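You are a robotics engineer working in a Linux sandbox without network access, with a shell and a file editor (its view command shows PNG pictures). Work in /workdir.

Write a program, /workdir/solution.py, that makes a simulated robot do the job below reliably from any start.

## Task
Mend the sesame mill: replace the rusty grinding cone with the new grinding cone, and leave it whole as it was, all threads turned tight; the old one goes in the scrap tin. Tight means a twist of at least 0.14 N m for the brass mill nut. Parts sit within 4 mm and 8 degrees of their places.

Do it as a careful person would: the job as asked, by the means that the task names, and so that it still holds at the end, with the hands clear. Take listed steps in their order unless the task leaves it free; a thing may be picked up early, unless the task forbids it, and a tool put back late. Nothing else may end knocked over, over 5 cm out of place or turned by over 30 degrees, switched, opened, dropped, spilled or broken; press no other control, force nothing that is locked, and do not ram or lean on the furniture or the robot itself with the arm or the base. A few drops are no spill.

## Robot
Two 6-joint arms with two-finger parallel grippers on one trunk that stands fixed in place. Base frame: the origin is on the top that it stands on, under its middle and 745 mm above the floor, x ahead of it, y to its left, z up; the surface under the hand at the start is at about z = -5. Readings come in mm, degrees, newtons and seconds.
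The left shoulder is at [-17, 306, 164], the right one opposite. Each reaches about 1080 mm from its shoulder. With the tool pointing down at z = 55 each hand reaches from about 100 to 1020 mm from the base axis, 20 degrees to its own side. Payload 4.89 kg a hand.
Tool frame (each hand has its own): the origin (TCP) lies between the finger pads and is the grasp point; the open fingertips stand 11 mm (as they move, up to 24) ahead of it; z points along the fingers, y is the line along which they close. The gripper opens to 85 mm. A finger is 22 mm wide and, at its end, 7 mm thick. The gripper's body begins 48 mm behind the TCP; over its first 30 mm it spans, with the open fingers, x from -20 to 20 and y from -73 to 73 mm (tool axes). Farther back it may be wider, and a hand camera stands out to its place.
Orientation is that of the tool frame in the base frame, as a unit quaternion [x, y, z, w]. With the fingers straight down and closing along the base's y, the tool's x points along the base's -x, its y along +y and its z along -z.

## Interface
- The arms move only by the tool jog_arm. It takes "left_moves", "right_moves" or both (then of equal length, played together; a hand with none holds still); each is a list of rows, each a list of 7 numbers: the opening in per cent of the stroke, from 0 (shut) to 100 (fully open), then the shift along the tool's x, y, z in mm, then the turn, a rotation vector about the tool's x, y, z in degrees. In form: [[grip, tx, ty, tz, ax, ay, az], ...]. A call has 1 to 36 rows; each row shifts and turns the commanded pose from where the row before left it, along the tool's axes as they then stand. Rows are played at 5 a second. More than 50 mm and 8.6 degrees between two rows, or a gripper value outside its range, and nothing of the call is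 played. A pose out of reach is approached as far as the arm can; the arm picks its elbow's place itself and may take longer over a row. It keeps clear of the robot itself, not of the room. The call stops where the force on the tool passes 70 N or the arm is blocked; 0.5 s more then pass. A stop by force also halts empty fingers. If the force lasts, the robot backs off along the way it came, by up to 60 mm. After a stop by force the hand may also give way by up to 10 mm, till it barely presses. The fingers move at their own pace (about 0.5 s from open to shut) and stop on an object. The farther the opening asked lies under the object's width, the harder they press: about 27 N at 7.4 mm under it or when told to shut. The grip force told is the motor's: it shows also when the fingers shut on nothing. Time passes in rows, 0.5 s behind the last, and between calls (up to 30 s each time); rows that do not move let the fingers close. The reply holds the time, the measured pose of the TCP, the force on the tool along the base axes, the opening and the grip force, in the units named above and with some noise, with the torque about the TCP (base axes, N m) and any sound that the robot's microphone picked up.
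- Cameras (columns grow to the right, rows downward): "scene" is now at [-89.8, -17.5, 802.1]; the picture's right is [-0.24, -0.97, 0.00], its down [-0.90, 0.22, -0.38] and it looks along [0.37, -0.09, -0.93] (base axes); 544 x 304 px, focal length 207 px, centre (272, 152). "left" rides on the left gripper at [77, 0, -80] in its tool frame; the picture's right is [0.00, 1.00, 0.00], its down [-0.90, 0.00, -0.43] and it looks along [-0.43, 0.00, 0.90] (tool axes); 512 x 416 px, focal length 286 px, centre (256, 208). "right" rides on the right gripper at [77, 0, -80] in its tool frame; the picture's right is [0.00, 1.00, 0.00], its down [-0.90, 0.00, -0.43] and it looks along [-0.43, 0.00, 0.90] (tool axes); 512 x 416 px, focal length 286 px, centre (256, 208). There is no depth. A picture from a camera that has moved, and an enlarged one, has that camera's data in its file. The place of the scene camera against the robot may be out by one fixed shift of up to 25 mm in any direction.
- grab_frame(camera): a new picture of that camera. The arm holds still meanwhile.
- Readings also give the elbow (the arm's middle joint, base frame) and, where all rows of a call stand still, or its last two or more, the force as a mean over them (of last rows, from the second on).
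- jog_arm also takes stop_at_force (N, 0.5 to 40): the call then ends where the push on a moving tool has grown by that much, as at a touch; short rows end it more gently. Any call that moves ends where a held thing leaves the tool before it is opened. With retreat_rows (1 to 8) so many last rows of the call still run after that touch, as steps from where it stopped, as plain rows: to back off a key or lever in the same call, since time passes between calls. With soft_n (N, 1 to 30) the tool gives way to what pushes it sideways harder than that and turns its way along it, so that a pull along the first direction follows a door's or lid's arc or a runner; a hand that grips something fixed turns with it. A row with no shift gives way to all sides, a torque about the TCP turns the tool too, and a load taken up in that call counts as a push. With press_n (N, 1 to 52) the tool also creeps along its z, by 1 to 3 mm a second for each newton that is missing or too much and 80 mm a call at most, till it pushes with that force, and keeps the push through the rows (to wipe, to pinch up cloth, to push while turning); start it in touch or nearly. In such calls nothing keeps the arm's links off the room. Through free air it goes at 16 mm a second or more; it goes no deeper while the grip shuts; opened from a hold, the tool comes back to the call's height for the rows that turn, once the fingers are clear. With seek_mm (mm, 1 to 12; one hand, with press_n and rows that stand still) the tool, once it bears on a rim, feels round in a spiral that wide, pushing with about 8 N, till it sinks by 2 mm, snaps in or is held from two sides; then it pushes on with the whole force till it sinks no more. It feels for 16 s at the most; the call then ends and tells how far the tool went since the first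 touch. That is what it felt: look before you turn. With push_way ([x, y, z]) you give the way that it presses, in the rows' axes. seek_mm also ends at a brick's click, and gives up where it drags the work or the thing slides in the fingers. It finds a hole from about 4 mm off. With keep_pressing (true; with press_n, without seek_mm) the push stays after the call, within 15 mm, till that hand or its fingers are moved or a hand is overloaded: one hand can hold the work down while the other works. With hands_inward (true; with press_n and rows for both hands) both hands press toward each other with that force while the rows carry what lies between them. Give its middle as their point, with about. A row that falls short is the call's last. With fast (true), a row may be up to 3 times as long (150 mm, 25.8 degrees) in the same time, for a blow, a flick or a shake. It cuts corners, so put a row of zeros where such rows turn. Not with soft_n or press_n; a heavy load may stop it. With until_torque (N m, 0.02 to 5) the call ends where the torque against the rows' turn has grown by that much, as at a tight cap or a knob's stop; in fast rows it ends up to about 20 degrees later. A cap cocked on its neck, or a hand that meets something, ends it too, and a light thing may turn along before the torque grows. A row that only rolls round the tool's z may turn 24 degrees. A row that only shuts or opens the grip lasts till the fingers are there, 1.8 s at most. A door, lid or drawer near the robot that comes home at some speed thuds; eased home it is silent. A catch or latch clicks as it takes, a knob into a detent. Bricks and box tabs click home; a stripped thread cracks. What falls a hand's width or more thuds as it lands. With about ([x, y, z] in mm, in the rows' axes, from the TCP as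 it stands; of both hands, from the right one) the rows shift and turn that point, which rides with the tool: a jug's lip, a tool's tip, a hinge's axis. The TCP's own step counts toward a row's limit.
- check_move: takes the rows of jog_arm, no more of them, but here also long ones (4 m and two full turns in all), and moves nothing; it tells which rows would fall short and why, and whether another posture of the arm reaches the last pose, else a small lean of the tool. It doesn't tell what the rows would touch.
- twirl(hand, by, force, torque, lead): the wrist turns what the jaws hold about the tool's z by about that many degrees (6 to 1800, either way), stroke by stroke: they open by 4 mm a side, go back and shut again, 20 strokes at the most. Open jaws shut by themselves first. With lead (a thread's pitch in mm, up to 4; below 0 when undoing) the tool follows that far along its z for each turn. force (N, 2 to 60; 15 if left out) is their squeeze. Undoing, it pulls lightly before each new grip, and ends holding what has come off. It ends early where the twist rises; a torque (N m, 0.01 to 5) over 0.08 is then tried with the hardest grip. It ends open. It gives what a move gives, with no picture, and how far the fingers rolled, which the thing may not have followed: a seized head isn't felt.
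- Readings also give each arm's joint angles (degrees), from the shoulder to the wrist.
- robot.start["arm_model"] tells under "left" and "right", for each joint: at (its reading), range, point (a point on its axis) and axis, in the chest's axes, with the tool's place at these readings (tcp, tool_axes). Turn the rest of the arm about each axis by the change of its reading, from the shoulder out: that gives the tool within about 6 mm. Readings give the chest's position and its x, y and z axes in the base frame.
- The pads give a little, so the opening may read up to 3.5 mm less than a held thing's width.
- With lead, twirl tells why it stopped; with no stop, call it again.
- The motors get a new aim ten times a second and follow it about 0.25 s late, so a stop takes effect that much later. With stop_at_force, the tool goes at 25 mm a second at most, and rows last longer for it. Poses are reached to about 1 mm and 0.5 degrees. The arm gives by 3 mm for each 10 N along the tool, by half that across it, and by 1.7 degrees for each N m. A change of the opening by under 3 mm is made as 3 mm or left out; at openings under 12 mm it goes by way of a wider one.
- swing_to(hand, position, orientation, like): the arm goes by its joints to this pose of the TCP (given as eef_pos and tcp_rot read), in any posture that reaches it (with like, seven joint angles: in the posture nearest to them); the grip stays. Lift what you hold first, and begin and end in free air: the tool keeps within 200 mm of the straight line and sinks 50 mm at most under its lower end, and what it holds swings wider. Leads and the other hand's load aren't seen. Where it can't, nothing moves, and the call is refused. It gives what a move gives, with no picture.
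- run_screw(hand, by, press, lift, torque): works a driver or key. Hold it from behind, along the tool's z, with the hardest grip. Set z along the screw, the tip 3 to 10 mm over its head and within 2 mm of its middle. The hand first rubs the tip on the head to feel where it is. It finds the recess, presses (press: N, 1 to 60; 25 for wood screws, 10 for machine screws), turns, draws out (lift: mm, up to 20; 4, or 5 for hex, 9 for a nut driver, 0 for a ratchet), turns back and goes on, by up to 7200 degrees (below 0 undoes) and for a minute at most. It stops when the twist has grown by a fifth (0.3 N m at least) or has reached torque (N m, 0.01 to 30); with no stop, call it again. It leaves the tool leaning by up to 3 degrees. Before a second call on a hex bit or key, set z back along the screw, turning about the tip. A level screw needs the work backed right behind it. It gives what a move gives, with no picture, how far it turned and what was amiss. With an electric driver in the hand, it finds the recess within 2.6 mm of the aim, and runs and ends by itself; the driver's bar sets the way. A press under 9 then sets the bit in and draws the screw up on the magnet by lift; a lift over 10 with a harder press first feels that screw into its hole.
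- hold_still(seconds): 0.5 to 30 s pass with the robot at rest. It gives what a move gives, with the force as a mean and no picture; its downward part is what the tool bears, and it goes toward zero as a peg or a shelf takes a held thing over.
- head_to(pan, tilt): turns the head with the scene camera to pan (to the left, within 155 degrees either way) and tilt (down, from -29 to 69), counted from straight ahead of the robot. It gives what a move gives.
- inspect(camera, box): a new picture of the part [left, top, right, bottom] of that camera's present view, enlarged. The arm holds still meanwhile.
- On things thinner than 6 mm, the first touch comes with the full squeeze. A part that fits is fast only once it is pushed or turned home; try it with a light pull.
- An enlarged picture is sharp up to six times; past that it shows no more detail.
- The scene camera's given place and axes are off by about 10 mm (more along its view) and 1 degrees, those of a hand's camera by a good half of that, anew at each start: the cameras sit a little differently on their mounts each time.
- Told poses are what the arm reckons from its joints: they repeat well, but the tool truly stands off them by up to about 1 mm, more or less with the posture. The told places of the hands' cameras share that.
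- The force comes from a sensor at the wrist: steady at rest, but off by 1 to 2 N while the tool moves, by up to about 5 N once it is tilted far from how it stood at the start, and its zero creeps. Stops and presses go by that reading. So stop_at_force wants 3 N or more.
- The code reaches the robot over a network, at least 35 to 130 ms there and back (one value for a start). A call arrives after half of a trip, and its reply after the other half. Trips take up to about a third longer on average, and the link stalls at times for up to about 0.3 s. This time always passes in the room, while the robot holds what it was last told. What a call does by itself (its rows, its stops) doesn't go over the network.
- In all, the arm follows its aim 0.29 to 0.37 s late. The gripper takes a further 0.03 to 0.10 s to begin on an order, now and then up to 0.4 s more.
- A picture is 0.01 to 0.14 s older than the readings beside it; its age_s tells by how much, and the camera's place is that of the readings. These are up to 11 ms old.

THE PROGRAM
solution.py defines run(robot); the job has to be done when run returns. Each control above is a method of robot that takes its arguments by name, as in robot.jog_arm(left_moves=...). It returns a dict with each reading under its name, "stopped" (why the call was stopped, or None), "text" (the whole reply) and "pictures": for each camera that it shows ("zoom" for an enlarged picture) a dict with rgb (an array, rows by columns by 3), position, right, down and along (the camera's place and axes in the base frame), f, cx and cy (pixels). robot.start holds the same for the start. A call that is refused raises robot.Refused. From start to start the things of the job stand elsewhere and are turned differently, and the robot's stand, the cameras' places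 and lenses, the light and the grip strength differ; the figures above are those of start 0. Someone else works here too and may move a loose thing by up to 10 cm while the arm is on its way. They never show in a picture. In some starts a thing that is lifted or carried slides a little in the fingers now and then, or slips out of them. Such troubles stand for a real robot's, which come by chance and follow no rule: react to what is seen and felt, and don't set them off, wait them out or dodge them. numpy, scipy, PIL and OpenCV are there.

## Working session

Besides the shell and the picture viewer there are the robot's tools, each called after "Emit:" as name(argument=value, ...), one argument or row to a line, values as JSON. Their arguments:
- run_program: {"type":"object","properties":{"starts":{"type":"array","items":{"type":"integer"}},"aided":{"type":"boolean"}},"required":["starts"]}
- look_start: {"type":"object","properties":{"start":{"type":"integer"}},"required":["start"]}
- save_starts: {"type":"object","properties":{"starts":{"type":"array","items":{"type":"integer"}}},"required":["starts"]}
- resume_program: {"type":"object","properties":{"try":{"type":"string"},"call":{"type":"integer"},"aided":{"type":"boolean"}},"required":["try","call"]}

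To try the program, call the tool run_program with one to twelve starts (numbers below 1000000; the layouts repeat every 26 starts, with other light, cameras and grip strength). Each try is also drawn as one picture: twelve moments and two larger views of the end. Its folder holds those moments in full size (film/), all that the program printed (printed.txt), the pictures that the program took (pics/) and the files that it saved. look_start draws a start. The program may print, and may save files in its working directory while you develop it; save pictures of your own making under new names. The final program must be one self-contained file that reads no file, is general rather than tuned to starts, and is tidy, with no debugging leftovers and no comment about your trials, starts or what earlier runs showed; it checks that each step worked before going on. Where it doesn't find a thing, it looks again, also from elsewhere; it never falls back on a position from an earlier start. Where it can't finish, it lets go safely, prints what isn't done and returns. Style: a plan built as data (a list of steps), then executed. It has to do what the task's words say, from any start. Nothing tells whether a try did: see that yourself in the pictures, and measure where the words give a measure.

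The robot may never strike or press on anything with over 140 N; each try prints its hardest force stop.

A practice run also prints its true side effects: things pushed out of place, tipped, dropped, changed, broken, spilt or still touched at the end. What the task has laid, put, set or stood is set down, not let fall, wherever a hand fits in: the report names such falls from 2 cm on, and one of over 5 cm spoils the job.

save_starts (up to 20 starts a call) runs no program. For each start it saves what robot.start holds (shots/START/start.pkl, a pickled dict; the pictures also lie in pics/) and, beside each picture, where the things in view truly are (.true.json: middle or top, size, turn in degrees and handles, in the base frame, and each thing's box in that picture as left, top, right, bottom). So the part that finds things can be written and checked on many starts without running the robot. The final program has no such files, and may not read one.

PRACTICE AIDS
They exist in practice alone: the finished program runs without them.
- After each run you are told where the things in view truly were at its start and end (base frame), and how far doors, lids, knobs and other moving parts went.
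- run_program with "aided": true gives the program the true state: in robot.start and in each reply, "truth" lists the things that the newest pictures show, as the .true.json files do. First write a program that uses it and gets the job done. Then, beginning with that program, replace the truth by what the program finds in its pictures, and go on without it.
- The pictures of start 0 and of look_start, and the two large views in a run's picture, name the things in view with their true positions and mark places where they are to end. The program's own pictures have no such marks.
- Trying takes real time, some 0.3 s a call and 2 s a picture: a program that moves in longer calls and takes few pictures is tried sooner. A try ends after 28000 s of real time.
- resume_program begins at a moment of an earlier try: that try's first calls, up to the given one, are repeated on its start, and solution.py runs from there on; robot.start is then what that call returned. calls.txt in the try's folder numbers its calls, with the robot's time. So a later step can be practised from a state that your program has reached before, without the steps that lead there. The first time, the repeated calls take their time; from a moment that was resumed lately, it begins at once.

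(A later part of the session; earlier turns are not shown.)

```bash
cd /workdir && cat src/c_view.py src/d_arm.py
```

```text
from b_models import *

# ---------------------------------------------------------------- pictures and edge fitting


def told_pose(picture):
    pose = shift(*picture['position'])
    pose[:3, :3] = Rotation.from_matrix(np.c_[picture['right'], picture['down'], picture['along']]).as_matrix()
    return pose


class Camera:
    """A camera's lens, its told place on its carrier, and the error of that place as far as it is known."""

    def __init__(self, name, picture, carrier=np.eye(4)):
        self.name, self.size = name, np.array(picture['rgb'].shape[1::-1])
        self.f, self.centre = picture['f'], np.array([picture['cx'], picture['cy']])
        self.mount, self.error = inv(carrier) @ told_pose(picture), np.eye(4)
        self.calibrated = False

    def box(self, carrier, points, margin):
        """The part of the picture that shows the points with a margin in mm, enlarged six times at most."""
        local = apply(inv(carrier @ self.mount @ self.error), points)
        scales = self.f / np.maximum(local[:, 2:], 30.0)
        pixels = local[:, :2] * scales + self.centre
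        low, high = np.clip([(pixels - margin * scales).min(0), (pixels + margin * scales).max(0)], 0, self.size)
        extent = self.size * max(*(high - low) / self.size, 1 / 6)
        corner = np.clip((low + high - extent) / 2, 0, self.size - extent)
        return np.r_[corner, corner + extent]


class View:
    """One picture with its camera's pose; screens are the (shape, pose) pairs known to be in the way."""

    def __init__(self, picture, camera, screens=()):
        self.rgb, self.told = np.asarray(picture['rgb']), told_pose(picture)
        self.f, self.centre = picture['f'], np.array([picture['cx'], picture['cy']]) - 0.5
        self.camera, self.screens = camera, list(screens)
        self.smooth = cv2.GaussianBlur(self.rgb.astype(np.float32), (0, 0), 1.0)
        level = cv2.GaussianBlur(self.smooth.mean(2), (0, 0), 8)[..., None] + 40
        self.slopes = [cv2.Sobel(self.smooth, -1, 1 - k, k) / (8 * level) for k in (0, 1)]
        self.hues = name_colours(self.smooth)
        self._maps = {}

    @property
    def pose(self):
        return self.told @ self.camera.error

    @property
    def eye(self):
        return self.pose[:3, 3]

    def pixels(self, points, pose=None):
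        local = apply(inv(self.pose if pose is None else pose), points)
        return local[..., :2] / np.maximum(local[..., 2:], 1.0) * self.f + self.centre

    def scale(self, point):
        return self.f / max(apply(inv(self.pose), point)[2], 1.0)

    def on_plane(self, pixels, z):
        flat = (np.asarray(pixels, float) - self.centre) / self.f
        rays = np.concatenate([flat, np.ones_like(flat[..., :1])], -1) @ self.pose[:3, :3].T
        return self.eye + rays * (z - self.eye[2]) / np.minimum(rays[..., 2:], -1e-3)

    def shows(self, pixels, border=3):
        return ((pixels >= border) & (pixels < np.array(self.rgb.shape[1::-1]) - border)).all(-1)

    def unscreened(self, points, margin=1.0):
        free = self.shows(self.pixels(points))
        for shape, pose in self.screens:
            free[free] = ~shape.hides(apply(inv(pose), points[free]), apply(inv(pose), self.eye), margin)
        return free

    def outline(self, shape, pose, camera_pose=None):
        """Visible edge points of a shape: in its own frame, in pixels, and their normals in the picture."""
        camera_pose = self.pose if camera_pose is None else camera_pose
        points, tangents = shape.edges_seen(apply(inv(pose), camera_pose[:3, 3]))
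        free = self.unscreened(apply(pose, points))
        points, tangents = points[free], tangents[free]
        pixels = self.pixels(apply(pose, points), camera_pose)
        along = self.pixels(apply(pose, points + 0.1 * tangents), camera_pose) - pixels
        normals = along[:, ::-1] * (1, -1) / (norm(along)[:, None] + 1e-9)
        inside = self.shows(pixels)
        return points[inside], pixels[inside], normals[inside]

    def edge_strength(self, pixels, normals):
        slope_x, slope_y = (sample(slope, pixels) for slope in self.slopes)
        return across(slope_x, slope_y, normals[..., :1], normals[..., 1:])

    def maps(self, shrink):
        """At a reduced size: how edge-like the picture is in eight directions, and how like each named colour."""
        if shrink not in self._maps:
            maps = {name: likeness[::shrink, ::shrink] for name, likeness in self.hues.items()}
            for way in range(8):
                angle = way * np.pi / 8
                strength = clarity(across(*self.slopes, float(np.cos(angle)), float(np.sin(angle))))
                strength = cv2.dilate(strength, np.ones((shrink | 1, shrink | 1), np.uint8))
                maps[way] = cv2.GaussianBlur(strength, (0, 0), 0.6 * shrink)[::shrink, ::shrink]
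            self._maps[shrink] = maps
        return self._maps[shrink]

    def painted(self, shape, pose):
        """The pixels at which each of a shape's colours should show."""
        spots = {}
        for name, points in shape.paint.items():
            points = apply(pose, points[~shape.hides(points, apply(inv(pose), self.eye), -0.6)])
            points = points[self.unscreened(points)]
            if len(points):
                spots[name] = self.pixels(points)
        return spots


def ramp(values, zero, one):
    return np.clip((values - zero) / (one - zero), 0, 1)


def name_colours(rgb):
    red, green, blue = np.moveaxis(np.log(rgb + 8), -1, 0)
    warm, yellow, light = red - green, green - blue, rgb.max(-1)
    pale = (abs(warm) < 0.1) & (light > 110) & (yellow > 0.03) & (yellow < 0.35)
    beige = float(np.percentile(yellow[pale], 70)) if pale.sum() > 500 else 0.15
    neutral = ramp(abs(warm), 0.22, 0.12)
    return {
        'table': neutral * ramp(abs(yellow - beige), 0.16, 0.09) * ramp(light, 70, 100),
        'steel': neutral * ramp(beige - yellow, 0.02, 0.08) * ramp(yellow, -0.25, -0.15) * ramp(light, 50, 90),
        'black': ramp(abs(warm), 0.4, 0.25) * ramp(light, 150, 90) * ramp(yellow, -0.35, -0.22),
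        'brass': ramp(yellow - beige, 0.03, 0.3) * ramp(warm - 0.6 * yellow, 0.15, 0.0),
        'brown': ramp(warm, 0.12, 0.3) * ramp(warm - 0.5 * yellow, -0.05, 0.1),
        'blue': ramp(yellow, -0.16, -0.26) * ramp(warm, -0.15, -0.3),
    }


def sample(image, pixels):
    if not pixels.size:
        return np.zeros(pixels.shape[:2] + image.shape[2:], np.float32)
    return cv2.remap(image, pixels.astype(np.float32), None, cv2.INTER_LINEAR, borderMode=cv2.BORDER_REPLICATE)


def across(slope_x, slope_y, normal_x, normal_y):
    over, along = slope_x * normal_x + slope_y * normal_y, slope_y * normal_x - slope_x * normal_y
    return np.maximum(np.sqrt(np.einsum('...k,...k', over, over)) - np.sqrt(np.einsum('...k,...k', along, along)), 0)


def clarity(strength):
    return strength ** 2 / (strength ** 2 + 0.03 ** 2)


def nearest_edges(view, pixels, normals, reach):
    """For each outline point, the best edge within reach pixels along its normal, and how clear it is."""
    steps = np.arange(-np.ceil(reach) - 1, np.ceil(reach) + 2)
    strength = view.edge_strength(pixels[:, None] + steps[:, None] * normals[:, None], normals[:, None])
    before, here, after = strength[:, :-2], strength[:, 1:-1], strength[:, 2:]
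    merit = ((here >= before) & (here > after)) * clarity(here) * np.exp(-0.8 * (steps[1:-1] / reach) ** 2)
    best = np.arange(len(pixels)), merit.argmax(1)
    fraction = (before - after)[best] / (2 * (before - 2 * here + after)[best] - 1e-9)
    offsets = steps[1:-1][best[1]] + np.clip(fraction, -0.5, 0.5)
    return pixels + offsets[:, None] * normals, (merit[best] > 0) * clarity(here[best])


def fit_edges(layout, spread, reaches):
    """Finds the parameters, zero give or take spread, that lay the model edges on the pictures' edges.

    layout(parameters) lists (view, camera pose, shape, shape pose); reaches are search widths in mm.
    """
    spread = np.asarray(spread, float)
    found = np.zeros(len(spread))
    for reach in reaches:
        matches = []
        for view, camera_pose, shape, pose in layout(found):
            points, pixels, normals = view.outline(shape, pose, camera_pose)
            width = max(reach * view.scale(apply(pose, shape.middle)), 1.5)
            matches.append((points, normals / (0.3 * width), *nearest_edges(view, pixels, normals, width)))

        def misses(parameters):
            return np.concatenate([((view.pixels(apply(pose, points), camera_pose) - targets) * normals).sum(1)
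                                   for (view, camera_pose, _, pose), (points, normals, targets, _)
                                   in zip(layout(parameters), matches)])

        clear = np.concatenate([match[3] for match in matches])
        miss = misses(found)
        slope = np.array([(misses(found + 0.01 * unit) - miss) / 0.01 for unit in np.eye(len(found))]).T
        step = np.zeros(len(found))
        for _ in range(6):
            weighted = slope.T * clear / (1 + (miss + slope @ step) ** 2) ** 1.5
            step = -np.linalg.solve(weighted @ slope + np.diag(spread ** -2), weighted @ miss + found / spread ** 2)
        found += step
    return found


def exposure(view, shape, pose):
    """1 where enough of a shape is in view to judge it, falling to 0 where it is nearly hidden."""
    points, _ = shape.edges_seen(apply(inv(pose), view.eye))
    return float(ramp(view.unscreened(apply(pose, points)).sum() / (len(points) + 1), 0.15, 0.55))


def agreement(view, shape, pose, slack=0.3):
    """How well the picture bears out a shape's visible edges and colours, from 0 to 1."""
    _, pixels, normals = view.outline(shape, pose)
    if len(pixels) < 12:
        return 0.0
    width = max(slack * view.scale(apply(pose, shape.middle)), 1.0)
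    targets, clear = nearest_edges(view, pixels, normals, width)
    edges = np.mean(clear * np.exp(-0.5 * (norm(targets - pixels) / width) ** 2))
    colours = [sample(view.hues[name], spots[None]).mean() for name, spots in view.painted(shape, pose).items()]
    return float(edges * (0.4 + 0.6 * ramp(np.mean(colours or [1]), 0.05, 0.4))) * exposure(view, shape, pose)


def nudged(pose, parameters, pivot, axes):
    """The pose shifted along and turned about the given axes, through a point in its own frame."""
    frame = shift(*apply(pose, pivot))
    frame[:3, :3] = axes[:3, :3]
    return frame @ shift(*parameters[:3]) @ turn(*parameters[3:6]) @ inv(frame) @ pose


def refine(view, shape, pose, spread, axes, reaches):
    found = fit_edges(lambda p: [(view, view.pose, shape, nudged(pose, p, shape.middle, axes))], spread, reaches)
    pose = nudged(pose, found, shape.middle, axes)
    return pose, agreement(view, shape, pose)


def search(view, shape, poses, radius, grain=1.0):
    """Slides each pose level by up to radius mm to where its edges and colours match best; best first."""
    shrink = max(1, round(grain * view.scale(apply(poses[0], shape.middle))))
    spans = [int(np.clip(radius * view.scale(apply(pose, shape.middle)) / shrink, 1, 150)) for pose in poses]
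    rim = max(spans)
    maps = {key: np.pad(layer, rim + 1) for key, layer in view.maps(shrink).items()}

    def slide(keys, pixels, span):
        cells = np.rint(pixels / shrink).astype(int) + rim + 1
        return sum(maps[key][v - span:v + span + 1, u - span:u + span + 1] for key, (u, v) in zip(keys, cells)) / len(cells)

    results = []
    for pose, span in zip(poses, spans):
        _, pixels, normals = view.outline(shape, pose)
        if len(pixels) < 12:
            continue
        stride = len(pixels) // 120 + 1
        ways = np.rint(np.arctan2(normals[::stride, 1], normals[::stride, 0]) * 8 / np.pi).astype(int) % 8
        score = slide(ways, pixels[::stride], span) * exposure(view, shape, pose)
        colours = [slide([name] * len(spots), spots, span) for name, spots in view.painted(shape, pose).items()]
        if shape.paint:
            score *= 0.25 + 0.75 * np.mean(colours or [0.3], axis=0)
        row, column = np.unravel_index(score.argmax(), score.shape)
        middle = apply(pose, shape.middle)
        moved = view.on_plane(view.pixels(middle) + (np.array([column, row]) - span) * shrink, middle[2])
        results.append((shift(*(moved - middle)) @ pose, float(score.max())))
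    return sorted(results, key=lambda result: -result[1])


def match(view, shape, poses, radius, spread, axes=np.eye(4), tries=3):
    """The best fitting pose near any of the given ones, with its agreement."""
    grain = float(np.clip(min(radius / 10, np.ptp(shape.corners, axis=0).min() / 12), 0.8, 3.0))
    fits = [refine(view, shape, pose, spread, axes, np.geomspace(2.5 * grain, 0.4, 7))
            for pose, _ in search(view, shape, poses, radius, grain)[:tries]]
    best = max(fits, key=lambda fit: fit[1], default=(poses[0], 0.0))
    fits = [refine(view, shape, pose, spread, axes, (0.6, 0.4, 0.4)) for pose, _ in search(view, shape, best[:1], 4, 0.3)]
    return max([best, *fits], key=lambda fit: fit[1])


def sightings(view, kind, table, likelihood):
    """Rough poses, with scores, in which a kind of thing may rest on the table in a wide picture."""
    size = np.ptp(kind.shape.corners, axis=0)
    colour, points = next(iter(kind.shape.paint.items()))
    width = size.min() * view.scale(view.on_plane(view.camera.size / 2, table))
    blob = (cv2.GaussianBlur(view.hues[colour], (0, 0), max(1.0, 0.3 * width))
            - cv2.GaussianBlur(view.hues[colour], (0, 0), max(3.0, width * size.max() / size.min() / 2)))
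    rows, columns = np.nonzero((blob == ndimage.maximum_filter(blob, int(width) | 5)) & (blob > 0.04))
    spots = view.on_plane(np.c_[columns, rows], table + points[:, 2].min())
    weights = view.unscreened(spots, -10) * likelihood(spots) * blob[rows, columns]
    found = []
    for spot in spots[np.argsort(-weights)[:min(8, np.count_nonzero(weights))]]:
        rough = search(view, kind.shape, kind.resting(spot, table, 15), 0.6 * size.max(), kind.grain)[:3]
        found += search(view, kind.shape, [pose for pose, _ in rough], kind.grain, kind.grain)[:1] if rough else []
    return [(pose, score * float(likelihood(apply(pose, kind.shape.middle)))) for pose, score in found]
from c_view import *

# ---------------------------------------------------------------- the robot

UPPER_ARM, FOREARM, WRIST_ASIDE, WRIST_AHEAD, HAND_LENGTH = 425.0, 392.0, 134.0, 100.0, 242.0
ROLL_LIMIT = 165.0
STROKE = 85.0
UP = np.array([0.0, 0.0, 1.0])
MAST = Shape(screens=[lathe((56, -10), (56, 90), sides=12), block((-120, 62), (-32, 32), (60, 130)),
                      np.vstack([ring(24, 120, 8, x=-15), ring(26, 740, 8, x=-140)])])


class Setback(Exception):
    """Something did not go as meant; the step may be tried again."""


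class Link:
    """The robot's controls and its newest readings."""

    def __init__(self, robot):
        self.robot, self.readings = robot, dict(robot.start)

    def call(self, control, **arguments):
        try:
            reply = getattr(self.robot, control)(**arguments)
        except self.robot.Refused as refusal:
            raise Setback(f'{control} was refused: {refusal}') from refusal
        self.readings.update(reply)
        return reply


def fingertip(opening):
    return np.sqrt(57.5 ** 2 - (opening / 2 - 5.5) ** 2) - 32.5


def finger_shape(opening):
    half, tip = opening / 2, fingertip(opening)
    return Shape(screens=[block((-x, x), (side * half, side * y), zs) for side in (1, -1) for x, y, zs in (
        (12, half + 8, (tip - 40, tip)), (12, half + 20, (tip - 40, tip - 4)), (18, 75, (-70, tip - 30)))])


def hand_balls(opening):
    """Rows of (x, y, z, radius) in the tool frame that fill fingers, gripper, camera and last wrist link."""
    half, tip = opening / 2, fingertip(opening)
    finger = [(x, half + 3.5, z, 4.5) for x in (-7.5, 7.5) for z in (tip - 4, tip - 12)]
    finger += [(0, half + 10, tip - 26, 12), (0, half + 16, tip - 48, 17), (0, half / 2 + 36, -52, 20)]
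    body = [(0, 0, -75, 30), (0, 0, -110, 42), (0, 0, -150, 44), (0, 0, -195, 46), (0, 0, -250, 52),
            (82, 0, -92, 35), (48, 0, -125, 26)]
    return np.array(finger + [(x, -y, z, radius) for x, y, z, radius in finger] + body)


def between(start, end, share):
    pose = start @ turn(*share * rotvec(inv(start) @ end))
    pose[:3, 3] += share * (end - start)[:3, 3]
    return pose


def divided(start, end, length, angle):
    count = int(max(apart(start, end) / length, norm(rotvec(inv(start) @ end)) / angle)) + 1
    return [between(start, end, (k + 1) / count) for k in range(count)]


class Arm:
    """One arm. A stance is the TCP's x, y, z and the wrist's pitch, lean and roll in degrees."""

    def __init__(self, link, name):
        self.link, self.name, self.side = link, name, 1 if name == 'right' else -1
        self.shoulder = np.add(link.readings['chest position'], link.readings['arm_model'][name]['point'][0])
        self.camera = Camera(name, link.readings['pictures'][name], self.pose)
        self.aim, self.opening = self.pose, min(self.width, STROKE)

    def reading(self, name):
        return np.array(self.link.readings[f'{self.name}_{name}'], float)

    @property
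    def width(self):
        return float(self.reading('grip_width'))

    @property
    def pose(self):
        pose = shift(*self.reading('eef_pos'))
        pose[:3, :3] = Rotation.from_quat(self.reading('tcp_rot')).as_matrix()
        return pose

    def plane(self, points, aside):
        """Forward and inward axes of the arm when the points lie that far beside its plane."""
        x, y = np.moveaxis(points[..., :2] - self.shoulder[:2], -1, 0)
        heading = np.arctan2(y, x) - self.side * np.arcsin(np.clip(aside / np.hypot(x, y), -1, 1))
        forward = np.stack([np.cos(heading), np.sin(heading), 0 * heading], -1)
        return forward, self.side * np.cross(UP, forward)

    def stance(self, pose):
        x, y, z, place = pose[:3].T
        forward, inward = self.plane(place - HAND_LENGTH * z, WRIST_ASIDE)
        pitch = np.arctan2(-z @ forward, -z[2])
        ahead = np.cos(pitch) * forward - np.sin(pitch) * UP
        return np.r_[place, np.degrees([pitch, np.arcsin(z @ inward), np.arctan2(ahead @ y, -ahead @ x)])]

    def postures(self, stances):
        """For each stance: the tool's pose, balls that fill the links, and the degrees left to any joint's end."""
        place, (pitch, lean, roll) = stances[:, :3], np.radians(stances[:, 3:].T[..., None])
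        forward, inward = self.plane(place, WRIST_ASIDE + HAND_LENGTH * np.sin(lean[:, 0]))
        ahead = np.cos(pitch) * forward - np.sin(pitch) * UP
        z = np.sin(lean) * inward - np.cos(lean) * (np.sin(pitch) * forward + np.cos(pitch) * UP)
        x = -np.cos(roll) * ahead - np.sin(roll) * np.cross(z, ahead)
        tools = np.tile(np.eye(4), (len(stances), 1, 1))
        tools[:, :3] = np.stack([x, np.cross(z, x), z, place], -1)
        wrist = place - HAND_LENGTH * z - WRIST_AHEAD * ahead - WRIST_ASIDE * inward - self.shoulder
        span = np.maximum(norm(wrist), 1.0)
        bend = np.arccos(np.clip((span ** 2 - UPPER_ARM ** 2 - FOREARM ** 2) / (2 * UPPER_ARM * FOREARM), -1, 1))
        raised = (np.arctan2((wrist * forward).sum(1), wrist[:, 2])
                  - np.arctan2(FOREARM * np.sin(bend), UPPER_ARM + FOREARM * np.cos(bend)))
        elbow = UPPER_ARM * (np.sin(raised)[:, None] * forward + np.cos(raised)[:, None] * UP)
        links = [(0 * elbow - 110 * UP, 76), (0 * elbow, 68), (80 * inward, 62), (152 * inward, 68)]
        links += [(share * elbow + 138 * inward, 58) for share in (0.17, 0.33, 0.5, 0.67, 0.83)]
        links += [(elbow + aside * inward, 68) for aside in (152, 80, 7)]
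        links += [(elbow + share * (wrist - elbow) + 7 * inward, 50) for share in (0.2, 0.36, 0.52, 0.68, 0.84)]
        links += [(wrist + aside * inward + out * ahead, 50) for aside, out in ((-5, 0), (65, 0), (134, -12), (134, 50))]
        balls = np.stack([np.c_[self.shoulder + centres, np.full(len(stances), radius)] for centres, radius in links], 1)
        raised, bend, pitch, lean, roll = np.degrees([raised, bend, pitch[:, 0], lean[:, 0], roll[:, 0]])
        slack = np.min([raised + 90, 160 - bend, bend - 10, raised + bend - pitch + 60, 70 - abs(lean),
                        ROLL_LIMIT - abs(roll), 180 - 100 * abs((wrist * inward).sum(1))], axis=0)
        return tools, balls, slack

    def jog(self, poses, turning=8.5, **options):
        """Goes through the poses, each in one row if a row can be that long; tells whether an asked-for stop came."""
        poses = [pose for start, end in zip([self.aim, *poses], poses) for pose in divided(start, end, 49, turning)]
        for first in range(0, len(poses), 36):
            way = [self.aim, *poses[first:first + 36]]
            steps = [inv(before) @ after for before, after in zip(way, way[1:])]
            rows = [np.r_[100 * self.opening / STROKE, step[:3, 3], rotvec(step)].round(4).tolist() for step in steps]
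            stopped = self.link.call('jog_arm', **{f'{self.name}_moves': rows}, **options)['stopped']
            self.reckon(way[0], way[-1], stopped or 'press_n' in options)
            if stopped and 'asked' not in stopped:
                raise Setback(stopped)
            if stopped:
                return True
        return False

    def reckon(self, start, end, astray):
        """Rows count from the commanded pose, which is not told: blends the pose asked for with the one measured."""
        measured = self.pose
        self.aim = between(end, measured, 1.0 if norm(rotvec(inv(end) @ measured)) > 1.5 else 0.15)
        trust = 1.0 if astray or apart(end, measured) > 3 else 0.25 + min(apart(start, end) / 600, 0.5)
        self.aim[:3, 3] = between(end, measured, trust)[:3, 3]

    def glide(self, goal, speed=120.0, rest=0, **options):
        """Goes straight to a pose at so many mm a second, then stands still for some rows."""
        return self.jog(divided(self.aim, goal, speed / 5, 6) + [goal] * rest, **options)

    def settle(self, goal, tolerance=0.3):
        for _ in range(6):
            self.glide(goal)
            if norm((self.pose - goal)[:2, 3]) < tolerance:
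                return

    def roll(self, angle, pace=22.0, lead=0.0, **options):
        """Turns about the tool's axis by pace degrees a row, advancing by lead for each full turn."""
        count = int(abs(angle) / pace) + 1
        turned = np.linspace(0, angle, count + 1)[1:]
        return self.jog([self.aim @ shift(z=lead * part / 360) @ turn(z=part) for part in turned], 23, **options)

    def grip(self, opening):
        self.opening = float(np.clip(opening, 0, STROKE))
        self.jog([self.aim] * 2)

    def feel(self):
        """The force and the torque on the tool at rest, along the base axes."""
        self.jog([self.aim] * 3)
        return self.reading('force'), self.reading('moment')
```

```bash
cd /workdir && cat src/e_world.py src/f_move.py
```

```text
from d_arm import *

# ---------------------------------------------------------------- what is where

CELL = 5.0
GRID = np.stack(np.meshgrid(np.arange(-300, 800, CELL), np.arange(-850, 850, CELL), indexing='ij'), -1)


def signed_distance(mask):
    return CELL * (ndimage.distance_transform_edt(~mask) - ndimage.distance_transform_edt(mask))


def look_up(layer, points):
    cells = np.clip(np.rint((points[..., :2] - GRID[0, 0]) / CELL), 0, np.array(layer.shape) - 1).astype(int)
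    return layer[cells[..., 0], cells[..., 1]]


class Ground:
    """The table: its level, where it is bare, and how far each place is from large things that are not table."""

    def __init__(self):
        self.level = -5.0
        self.bare, self.room = np.zeros(GRID.shape[:2], bool), np.full(GRID.shape[:2], 500.0)

    @property
    def points(self):
        return np.dstack([GRID, np.full(GRID.shape[:2], self.level)])

    def seen(self, view, margin):
        return view.unscreened(self.points.reshape(-1, 3), margin).reshape(self.bare.shape)

    def coloured(self, view):
        return sample(view.hues['table'], view.pixels(self.points)) > 0.3

    def chart(self, view, things):
        """Takes the even areas that reach up to the given things for the table."""
        shade = cv2.GaussianBlur(np.log(sample(view.smooth, view.pixels(self.points)) + 8), (0, 0), 0.8)
        even = np.hypot(*np.gradient(shade, axis=(0, 1))).max(-1) < 0.025
        areas, _ = ndimage.label(ndimage.binary_erosion(even & self.coloured(view) & self.seen(view, -10)))
        near = np.min([thing.distance(self.points) for thing in things], axis=0) < 45
        self.bare = ndimage.binary_dilation(np.isin(areas, 1 + np.flatnonzero(np.bincount(areas[near])[1:] > 15)))
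        known = self.bare | near
        nearest = ndimage.distance_transform_edt(~(known | self.seen(view, 25)), return_indices=True)[1]
        self.room = signed_distance(signed_distance(~known[tuple(nearest)]) < -70) - 55

    def update(self, view):
        self.bare &= ~ndimage.binary_opening(self.seen(view, 15) & ~self.coloured(view))

    def slide(self, offset):
        self.bare, self.room = (ndimage.shift(layer, offset[:2] / CELL, order=0, mode='nearest')
                                for layer in (self.bare, self.room))

    def likelihood(self, spots):
        """How likely a thing is to be met at these spots: most with bare table around them."""
        within = ((spots[..., :2] > GRID[0, 0]) & (spots[..., :2] < GRID[-1, -1])).all(-1)
        surround = cv2.GaussianBlur(self.bare.astype(np.float32), (0, 0), 40 / CELL)
        return within * (0.25 + 0.75 * ramp(look_up(surround, spots), 0.05, 0.45))

    def distance(self, points):
        height = points[..., 2] - self.level
        return np.maximum(look_up(self.room, points) + 0.3 * height, height - 280)


class Thing:
    """A thing of the job and its pose in the base frame, which is None while it is not known."""

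    def __init__(self, name, kind):
        self.name, self.kind, self.pose = name, kind, None

    @property
    def middle(self):
        return apply(self.pose, self.kind.shape.middle)

    def distance(self, points):
        return self.kind.bulk.distance(apply(inv(self.pose), points))


class Bench:
    """All that is known of the robot and the things; arm is the one at work, and held is the part in its hand."""

    def __init__(self, robot):
        self.link = Link(robot)
        self.arm, self.idle = Arm(self.link, 'right'), Arm(self.link, 'left')
        self.head = Camera('scene', robot.start['pictures']['scene'])
        self.ground = Ground()
        self.things = {name: Thing(name, kind) for name, kind in KINDS.items()}
        self.mill, self.tin, self.nut, self.crank = (self.things[name] for name in ('mill', 'scrap tin', 'nut', 'crank'))
        self.held, self.hold = None, np.eye(4)

    def standing(self, but=None):
        return [thing for thing in self.things.values() if thing.pose is not None and thing not in (but, self.held)]

    def obstacles(self, but=None):
        """What the working arm has to go round: the things, and that much of the idle arm as cannot make way."""
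        stump = [np.r_[self.idle.shoulder + height * UP, 90] for height in (0, 130, 260)]
        return [*self.standing(but), Balls(*stump)]

    def seat(self, part):
        return self.mill.pose @ shift(z=part.kind.seat)

    def on_spindle(self, pose):
        local = inv(self.mill.pose) @ pose
        return norm(local[:2, 3]) < 8 and 70 < local[2, 3] < SPINDLE_TOP

    def in_tin(self, point):
        return self.tin.pose is not None and bool((abs(apply(inv(self.tin.pose), point)[:2]) < (70, 55)).all())

    def note(self, thing, pose):
        """Takes down a thing's new pose; what sits on the mill or in the tin goes along."""
        if thing in (self.mill, self.tin) and thing.pose is not None:
            if abs(wrap(yaw_of(pose) - yaw_of(thing.pose))) > 90:
                pose = pose @ turn(z=180)
            for part in self.standing(but=thing):
                if self.on_spindle(part.pose) if thing is self.mill else self.in_tin(part.middle):
                    part.pose = pose @ inv(thing.pose) @ part.pose
        thing.pose = pose

    def balls(self, arm, stances, load=True):
        """For each stance, rows of (x, y, z, radius) that fill the links and the hand, and the joints' slack."""
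        tools, links, slack = arm.postures(stances)
        holding = arm is self.arm and self.held
        hand = hand_balls(arm.width if holding else arm.opening)
        if holding and load:
            points = self.held.kind.shape.points
            points = apply(self.hold, points[::len(points) // 50])
            hand = np.vstack([hand, np.c_[points, np.full(len(points), 4.0)]])
        centres = np.einsum('nij,kj->nki', tools[:, :3, :3], hand[:, :3]) + tools[:, None, :3, 3]
        return links, np.dstack([centres, np.broadcast_to(hand[:, 3], centres.shape[:2])]), slack

    def body(self, arm):
        return Balls(*self.balls(arm, arm.stance(arm.pose)[None])[:2])

    def screens(self, camera, sought):
        mounted = sought and sought.pose is not None and self.on_spindle(sought.pose)
        screens = [(SPINDLE if mounted and thing is self.mill else thing.kind.bulk, thing.pose)
                   for thing in self.standing(but=sought)]
        screens += [(MAST, np.eye(4)), (self.body(self.idle), np.eye(4))]
        if camera is self.head:
            return screens + [(self.body(self.arm), np.eye(4))]
        if self.held not in (None, sought):
            screens.append((self.held.kind.bulk, self.arm.pose @ self.hold))
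        links = self.arm.postures(self.arm.stance(self.arm.pose)[None])[1]
        return screens + [(Balls(links), np.eye(4)), (finger_shape(self.arm.width), self.arm.pose)]

    def picture(self, camera, sought=None, box=None):
        if box is None:
            picture = self.link.call('grab_frame', camera=camera.name)['pictures'][camera.name]
        else:
            picture = self.link.call('inspect', camera=camera.name, box=np.rint(box).astype(int).tolist())['pictures']['zoom']
        if camera is self.head:
            camera.mount = told_pose(picture)
        return View(picture, camera, self.screens(camera, sought))

    def close_up(self, camera, thing, poses, margin):
        points = np.vstack([apply(pose, thing.kind.shape.corners) for pose in poses])
        return self.picture(camera, thing, camera.box(np.eye(4) if camera is self.head else self.arm.pose, points, margin))
from e_world import *

# ---------------------------------------------------------------- moving clear of everything

REAR = -250.0


def least_gap(obstacle, balls):
    return (obstacle.distance(balls[..., :3]) - balls[..., 3]).min(-1)


def crowding(bench, arm, stances, obstacles, load=True):
    """For each stance, the least gap to an obstacle or a joint's end, and a cost.

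    The cost grows as any gap shrinks, and where the arm enters room that the cameras have not seen to be free.
    """
    links, hand, slack = bench.balls(arm, stances, load)
    moving, trunk = np.concatenate([links[:, 2:], hand], 1), links[:, None, :9]
    gaps = [least_gap(obstacle, moving) for obstacle in (MAST, *obstacles)]
    gaps.append((moving[..., 2] - moving[..., 3]).min(1) - bench.ground.level)
    gaps.append((norm(hand[:, :, None, :3] - trunk[..., :3]) - hand[:, :, None, 3] - trunk[..., 3]).min((1, 2)))
    gaps = np.array([*gaps, 2 * slack])
    unknown = ramp(least_gap(bench.ground, np.concatenate([links[:, -8:], hand], 1)), 30, -60)
    behind = np.maximum(REAR - (moving[..., 0] - moving[..., 3]).min(1), 0) / 40
    return gaps.min(0), np.exp(-np.maximum(gaps, -50) / 12).sum(0) + 3 * unknown + 3 * behind ** 2


def rate(bench, arm, poses, but=None):
    """The cost of bringing the hand to these poses in turn; infinite if it cannot be at one of them."""
    stances = np.array([arm.stance(pose) for pose in (arm.aim, *poses)])
    gaps, costs = crowding(bench, arm, stances[1:], bench.obstacles(but), load=False)
    turning = abs(np.diff(stances[:, 3:], axis=0)).sum()
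    return costs.sum() + turning / 600 if gaps.min() > -3 else np.inf


def cheapest(options, cost, purpose):
    costs = [cost(option) for option in options]
    if min(costs) == np.inf:
        raise Setback(f'the hand has no room to {purpose}')
    return options[int(np.argmin(costs))]


def stepped(corners, fineness=1):
    """The stances, one a row, along straight legs between corners, with a halt at each."""
    legs = [corners[0][None]]
    for start, end in zip(corners, corners[1:]):
        rows = int(np.ceil(max(norm((end - start)[:3]) / 42, abs(end - start)[3:].sum() / 8 + norm((end - start)[:2]) / 60)))
        if rows:
            legs += [np.linspace(start, end, rows * fineness + 1)[1:], np.tile(end, (fineness, 1))]
    return np.vstack(legs)


def ways(arm, start, end):
    yield [start, end]
    outward = ((start + end) / 2)[:2] - arm.shoulder[:2]
    for height in (130, 200, 270, 340, 410, 480):
        if height > min(start[2], end[2]):
            up, over = (np.r_[stance[:2], max(stance[2], height), stance[3:]] for stance in (start, end))
            yield [start, up, over, end]
            for place in (arm.shoulder[:2] + 450 * outward / norm(outward), arm.shoulder[:2] + (300, 300 * arm.side)):
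                yield [start, up, np.r_[place, height, start[3:]], np.r_[place, height, end[3:]], over, end]


def best_way(bench, arm, candidates, obstacles):
    """The cheapest list of corners that is nowhere much tighter than at its ends, with its cost."""
    best = np.inf, None
    for corners in candidates:
        stances = stepped(corners, 3)
        if 0.05 * len(stances) < best[0]:
            gaps, costs = crowding(bench, arm, stances, obstacles)
            if gaps.min() > min(gaps[0], gaps[-1], 8) - 2 and (costs + 0.05).sum() < best[0]:
                best = (costs + 0.05).sum(), corners
    return best


def follow(arm, corners):
    if corners is None:
        raise Setback(f'the {arm.name} arm has no clear way')
    poses = list(arm.postures(stepped(corners))[0])
    arm.jog(poses[1:] or poses)
    if apart(arm.pose, poses[-1]) > 8:
        raise Setback(f'the {arm.name} hand fell short of its goal')


def make_way(bench, swept):
    """Moves the idle arm off the room that the working arm needs."""
    idle = bench.idle
    start = idle.stance(idle.aim)

    def room(stance):
        return least_gap(swept, np.concatenate(bench.balls(idle, stance[None])[:2], 1))[0]

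    if room(start) > 35:
        return
    options = [(150 * np.exp(-room(start) / 25), [start])]
    for heading, reach, height in product(range(-50, 61, 10), (220, 380), (450, 580)):
        place = idle.shoulder + apply(turn(z=idle.side * heading), (reach, idle.side * WRIST_ASIDE, 0))
        end = np.r_[place[:2], height, 0, 0, start[5]]
        if room(end) > max(room(start), 5):
            corners = [start, np.r_[start[:2], max(start[2], 400), start[3:]], end]
            cost, _ = best_way(bench, idle, [corners], [*bench.standing(), bench.body(bench.arm)])
            options.append((cost / 3 + 150 * np.exp(-room(end) / 25), corners))
    corners = min(options, key=lambda option: option[0])[1]
    if room(corners[-1]) < 5:
        raise Setback(f'the {idle.name} arm cannot get out of the way')
    if len(corners) > 1:
        follow(idle, corners)


def travel(bench, pose, then=()):
    """Brings the working hand to a pose; then lists poses that it will go on to, which also need room."""
    arm = bench.arm
    _, corners = best_way(bench, arm, ways(arm, arm.stance(arm.aim), arm.stance(pose)), bench.obstacles())
    if corners is not None:
        stances = np.vstack([stepped(corners), *map(arm.stance, then)])
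        make_way(bench, Balls(*bench.balls(arm, stances)[:2]))
    follow(arm, corners)


def facing(arm, point, distance, wrist):
    """The tool's pose that has the point that far ahead of it, with this pitch, lean and roll."""
    return arm.postures(np.r_[point, wrist][None])[0][0] @ shift(z=-distance)


def all_round(arm, point):
    return [facing(arm, point, 0, (0, 0, roll)) for roll in range(-150, 151, 30)]


def hover(bench, point, distance):
    """Brings the hand over a point, turned as suits the arm best."""
    poses = [shift(z=distance) @ pose for pose in all_round(bench.arm, point)]
    travel(bench, cheapest(poses, lambda pose: rate(bench, bench.arm, [pose]), 'look'))
```

```bash
cd /workdir && cat src/g_look.py
```

```text
from f_move import *

# ---------------------------------------------------------------- finding and measuring

SEEN = 0.42
LOOKOUTS = [(190, (0, 0, 0)), (150, (22, 0, 30)), (150, (-6, 22, -30)), *((125, (0, 0, roll)) for roll in (-135, -45, 45, 135))]


def measure(bench, camera, thing, poses, radius):
    """Takes a close-up and fits the thing within radius mm of any of the poses: the pose and its agreement."""
    view = bench.close_up(camera, thing, poses, radius + 3)
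    fits = []
    for tilt in {round(tilt_of(pose) / 20) for pose in poses}:
        alike = [pose for pose in poses if round(tilt_of(pose) / 20) == tilt]
        if tilt:
            spread = 10, 10, 0.5, 3, 3, 10
        elif thing is not bench.mill and bench.on_spindle(alike[0]):
            spread = 5, 5, 3, *[1 if thing is bench.crank else 0.02] * 2, 10
        elif camera.calibrated or thing is not bench.mill:
            spread = 10, 10, 0.003, 0.003, 0.003, 10
        else:
            spread = 10, 10, 20, 0.003, 0.003, 10
            alike = [shift(*share * (view.eye - pose[:3, 3])) @ pose for pose in alike for share in (0, -0.03, 0.03)]
        fits.append(match(view, thing.kind.shape, alike, radius, spread))
    return max(fits, key=lambda fit: fit[1])


def resting_poses(bench, thing, spot):
    floor = TIN_FLOOR if thing is not bench.tin and bench.in_tin(spot) else 0
    return thing.kind.resting(spot, bench.ground.level + floor, 7.5)


def spot(bench, camera, thing, boxes=(None,)):
    """Looks all over these parts of a camera's view for a thing; tells whether it was found."""
    found = [sighting for box in boxes for sighting in
             sightings(bench.picture(camera, thing, box), thing.kind, bench.ground.level, bench.ground.likelihood)]
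    places, fits = [], [(None, SEEN)]
    for pose, score in sorted(found, key=lambda sighting: -sighting[1]):
        place = apply(pose, thing.kind.shape.middle)
        if score > 0.08 and len(places) < 4 and fits[-1][1] < 0.6 and all(norm(place - other) > 30 for other in places):
            places.append(place)
            fits.append(measure(bench, camera, thing, resting_poses(bench, thing, place), 25))
    pose, _ = max(fits, key=lambda fit: fit[1])
    if pose is not None:
        bench.note(thing, pose)
    return pose is not None


def tiles(camera):
    return [np.r_[left, top, left + 0.4, top + 0.4] * np.tile(camera.size, 2)
            for left, top in product((0.14, 0.46), (0.13, 0.45))]


def find(bench, thing):
    """Searches for a thing with the head camera, then with the hand camera from above the table."""
    large = thing in (bench.mill, bench.tin)
    if spot(bench, bench.head, thing, (None,) if large else tiles(bench.head)):
        return
    raise Setback(f'the {thing.name} is nowhere to be seen')


def confirm(bench, thing, radius=12):
    """Measures a thing anew with the hand camera; tells whether it is in view."""
    camera, pose = bench.arm.camera, thing.pose
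    if thing in (bench.mill, bench.tin):
        poses = [pose @ turn(z=yaw) for yaw in (0, -5, 5)]
    elif bench.on_spindle(pose):
        if not confirm(bench, bench.mill):
            find(bench, bench.mill)
        upright = shift(*thing.pose[:3, 3]) @ turn(z=yaw_of(thing.pose))
        poses, radius = [upright @ turn(z=yaw) @ turn(y=SAG * (thing is bench.crank)) for yaw in thing.kind.yaws], 4
    else:
        poses = [pose, *resting_poses(bench, thing, thing.middle)]
    pose, score = measure(bench, camera, thing, poses, radius)
    if score > SEEN:
        bench.note(thing, pose)
    return score > SEEN or spot(bench, camera, thing)


def correct_head(bench, offset):
    head = bench.head
    head.error = inv(head.mount) @ shift(*offset) @ head.mount @ head.error


def survey(bench):
    """Finds the things roughly, with the head camera."""
    mill, crank = bench.mill, bench.crank
    find(bench, mill)
    correct_head(bench, (bench.ground.level - mill.pose[2, 3]) * UP)
    mill.pose[2, 3] = bench.ground.level
    pose, _ = measure(bench, bench.head, crank, [bench.seat(crank) @ turn(z=yaw) for yaw in range(0, 360, 6)], 6)
    if abs(yaw_of(inv(mill.pose) @ pose)) > 90:
        mill.pose = mill.pose @ turn(z=180)
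    crank.pose = bench.seat(crank) @ turn(z=yaw_of(inv(mill.pose) @ pose))
    find(bench, bench.tin)
    bench.ground.chart(bench.picture(bench.head), [mill, bench.tin])
    find(bench, bench.things['new cone'])


def fit_camera(views, sights, level_pose):
    """The hand camera's error and the mill's pose that agree with every view; sights are the mill's poses as seen."""
    camera, shape = views[0].camera, MILL.shape

    def unpack(values):
        return (camera.error @ shift(*values[:3]) @ turn(*values[3:6]),
                shift(*values[6:9]) @ level_pose @ turn(z=values[9]))

    def misses(values):
        error, pose = unpack(values)
        return np.concatenate([(view.pixels(apply(pose, shape.points[::20]), view.told @ error)
                                - view.pixels(apply(sight, shape.points[::20]))).ravel() for view, sight in zip(views, sights)])

    def layout(values):
        error, pose = unpack(rough + values)
        return [(view, view.told @ error, *item) for view in views
                for item in ((shape, pose), (NUT.shape, pose @ shift(z=NUT.seat)))]

    rough = least_squares(misses, np.zeros(10)).x
    return unpack(rough + fit_edges(layout, np.full(10, 3.0), (3, 3, 2, 1.5, 1, 0.7, 0.5, 0.5)))


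def calibrate(bench):
    """Looks at the mill from several sides to learn how the hand camera sits, and so where the mill truly stands."""
    arm, mill = bench.arm, bench.mill
    arm.opening = STROKE

    def lookouts(side):
        return [facing(arm, apply(mill.pose, (0, 0, HOPPER_TOP)), distance, apply(turn(z=side), wrist))
                for distance, wrist in LOOKOUTS]

    side = cheapest(range(0, 360, 30), lambda side: rate(bench, arm, lookouts(side)), 'look at the mill')
    views, sights = [], []
    for index in range(len(LOOKOUTS)):
        travel(bench, lookouts(side)[index], lookouts(side))
        view = bench.close_up(arm.camera, mill, [mill.pose], 15 if index else 60)
        sight, score = match(view, MILL.shape, [mill.pose @ turn(z=yaw) for yaw in range(-12, 13, 4)],
                             30 if index else 60, (10, 10, 10, 1, 1, 10))
        if score < SEEN:
            find(bench, mill)
            raise Setback('the mill is not where it was')
        views.append(view)
        sights.append(sight)
        bench.note(mill, shift(*sight[:3, 3]) @ turn(z=yaw_of(sight)))
    alone = [agreement(view, MILL.shape, sight) for view, sight in zip(views, sights)]
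    before = arm.camera.error
    arm.camera.error, pose = fit_camera(views, sights, mill.pose)
    if any(agreement(view, MILL.shape, pose) < 0.75 * score for view, score in zip(views, alone)):
        arm.camera.error = before
        raise Setback('the views of the mill do not agree')
    arm.camera.calibrated, bench.ground.level = True, pose[2, 3]
    bench.note(mill, pose)


def take_bearings(bench):
    """Picks the arm with most room, calibrates its camera, and corrects the head camera by it."""
    cone = bench.things['new cone']
    sites = [bench.mill.middle + 150 * UP, bench.tin.middle + 100 * UP, cone.middle + 60 * UP]

    def bother(arm):
        at_mill, *others = (sorted(rate(bench, arm, [pose], cone) for pose in all_round(arm, site)) for site in sites)
        return min(at_mill[-1], 20) + sum(min(costs[0], 10) for costs in others) + norm(sites - arm.shoulder).sum() / 200

    bench.arm, bench.idle = sorted((bench.arm, bench.idle), key=bother)
    sight, score = measure(bench, bench.head, bench.mill, [bench.mill.pose], 45)
    calibrate(bench)
    for part in (bench.nut, bench.things['rusty cone']):
        part.pose = bench.seat(part)
    offset = (bench.mill.pose - sight)[:3, 3]
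    if score > SEEN and norm(offset) < 60:
        correct_head(bench, offset)
        bench.ground.slide(offset)
        for thing in (bench.tin, bench.things['new cone']):
            thing.pose = thing.kind.laid(thing.pose, thing.middle + offset, bench.ground.level)
```

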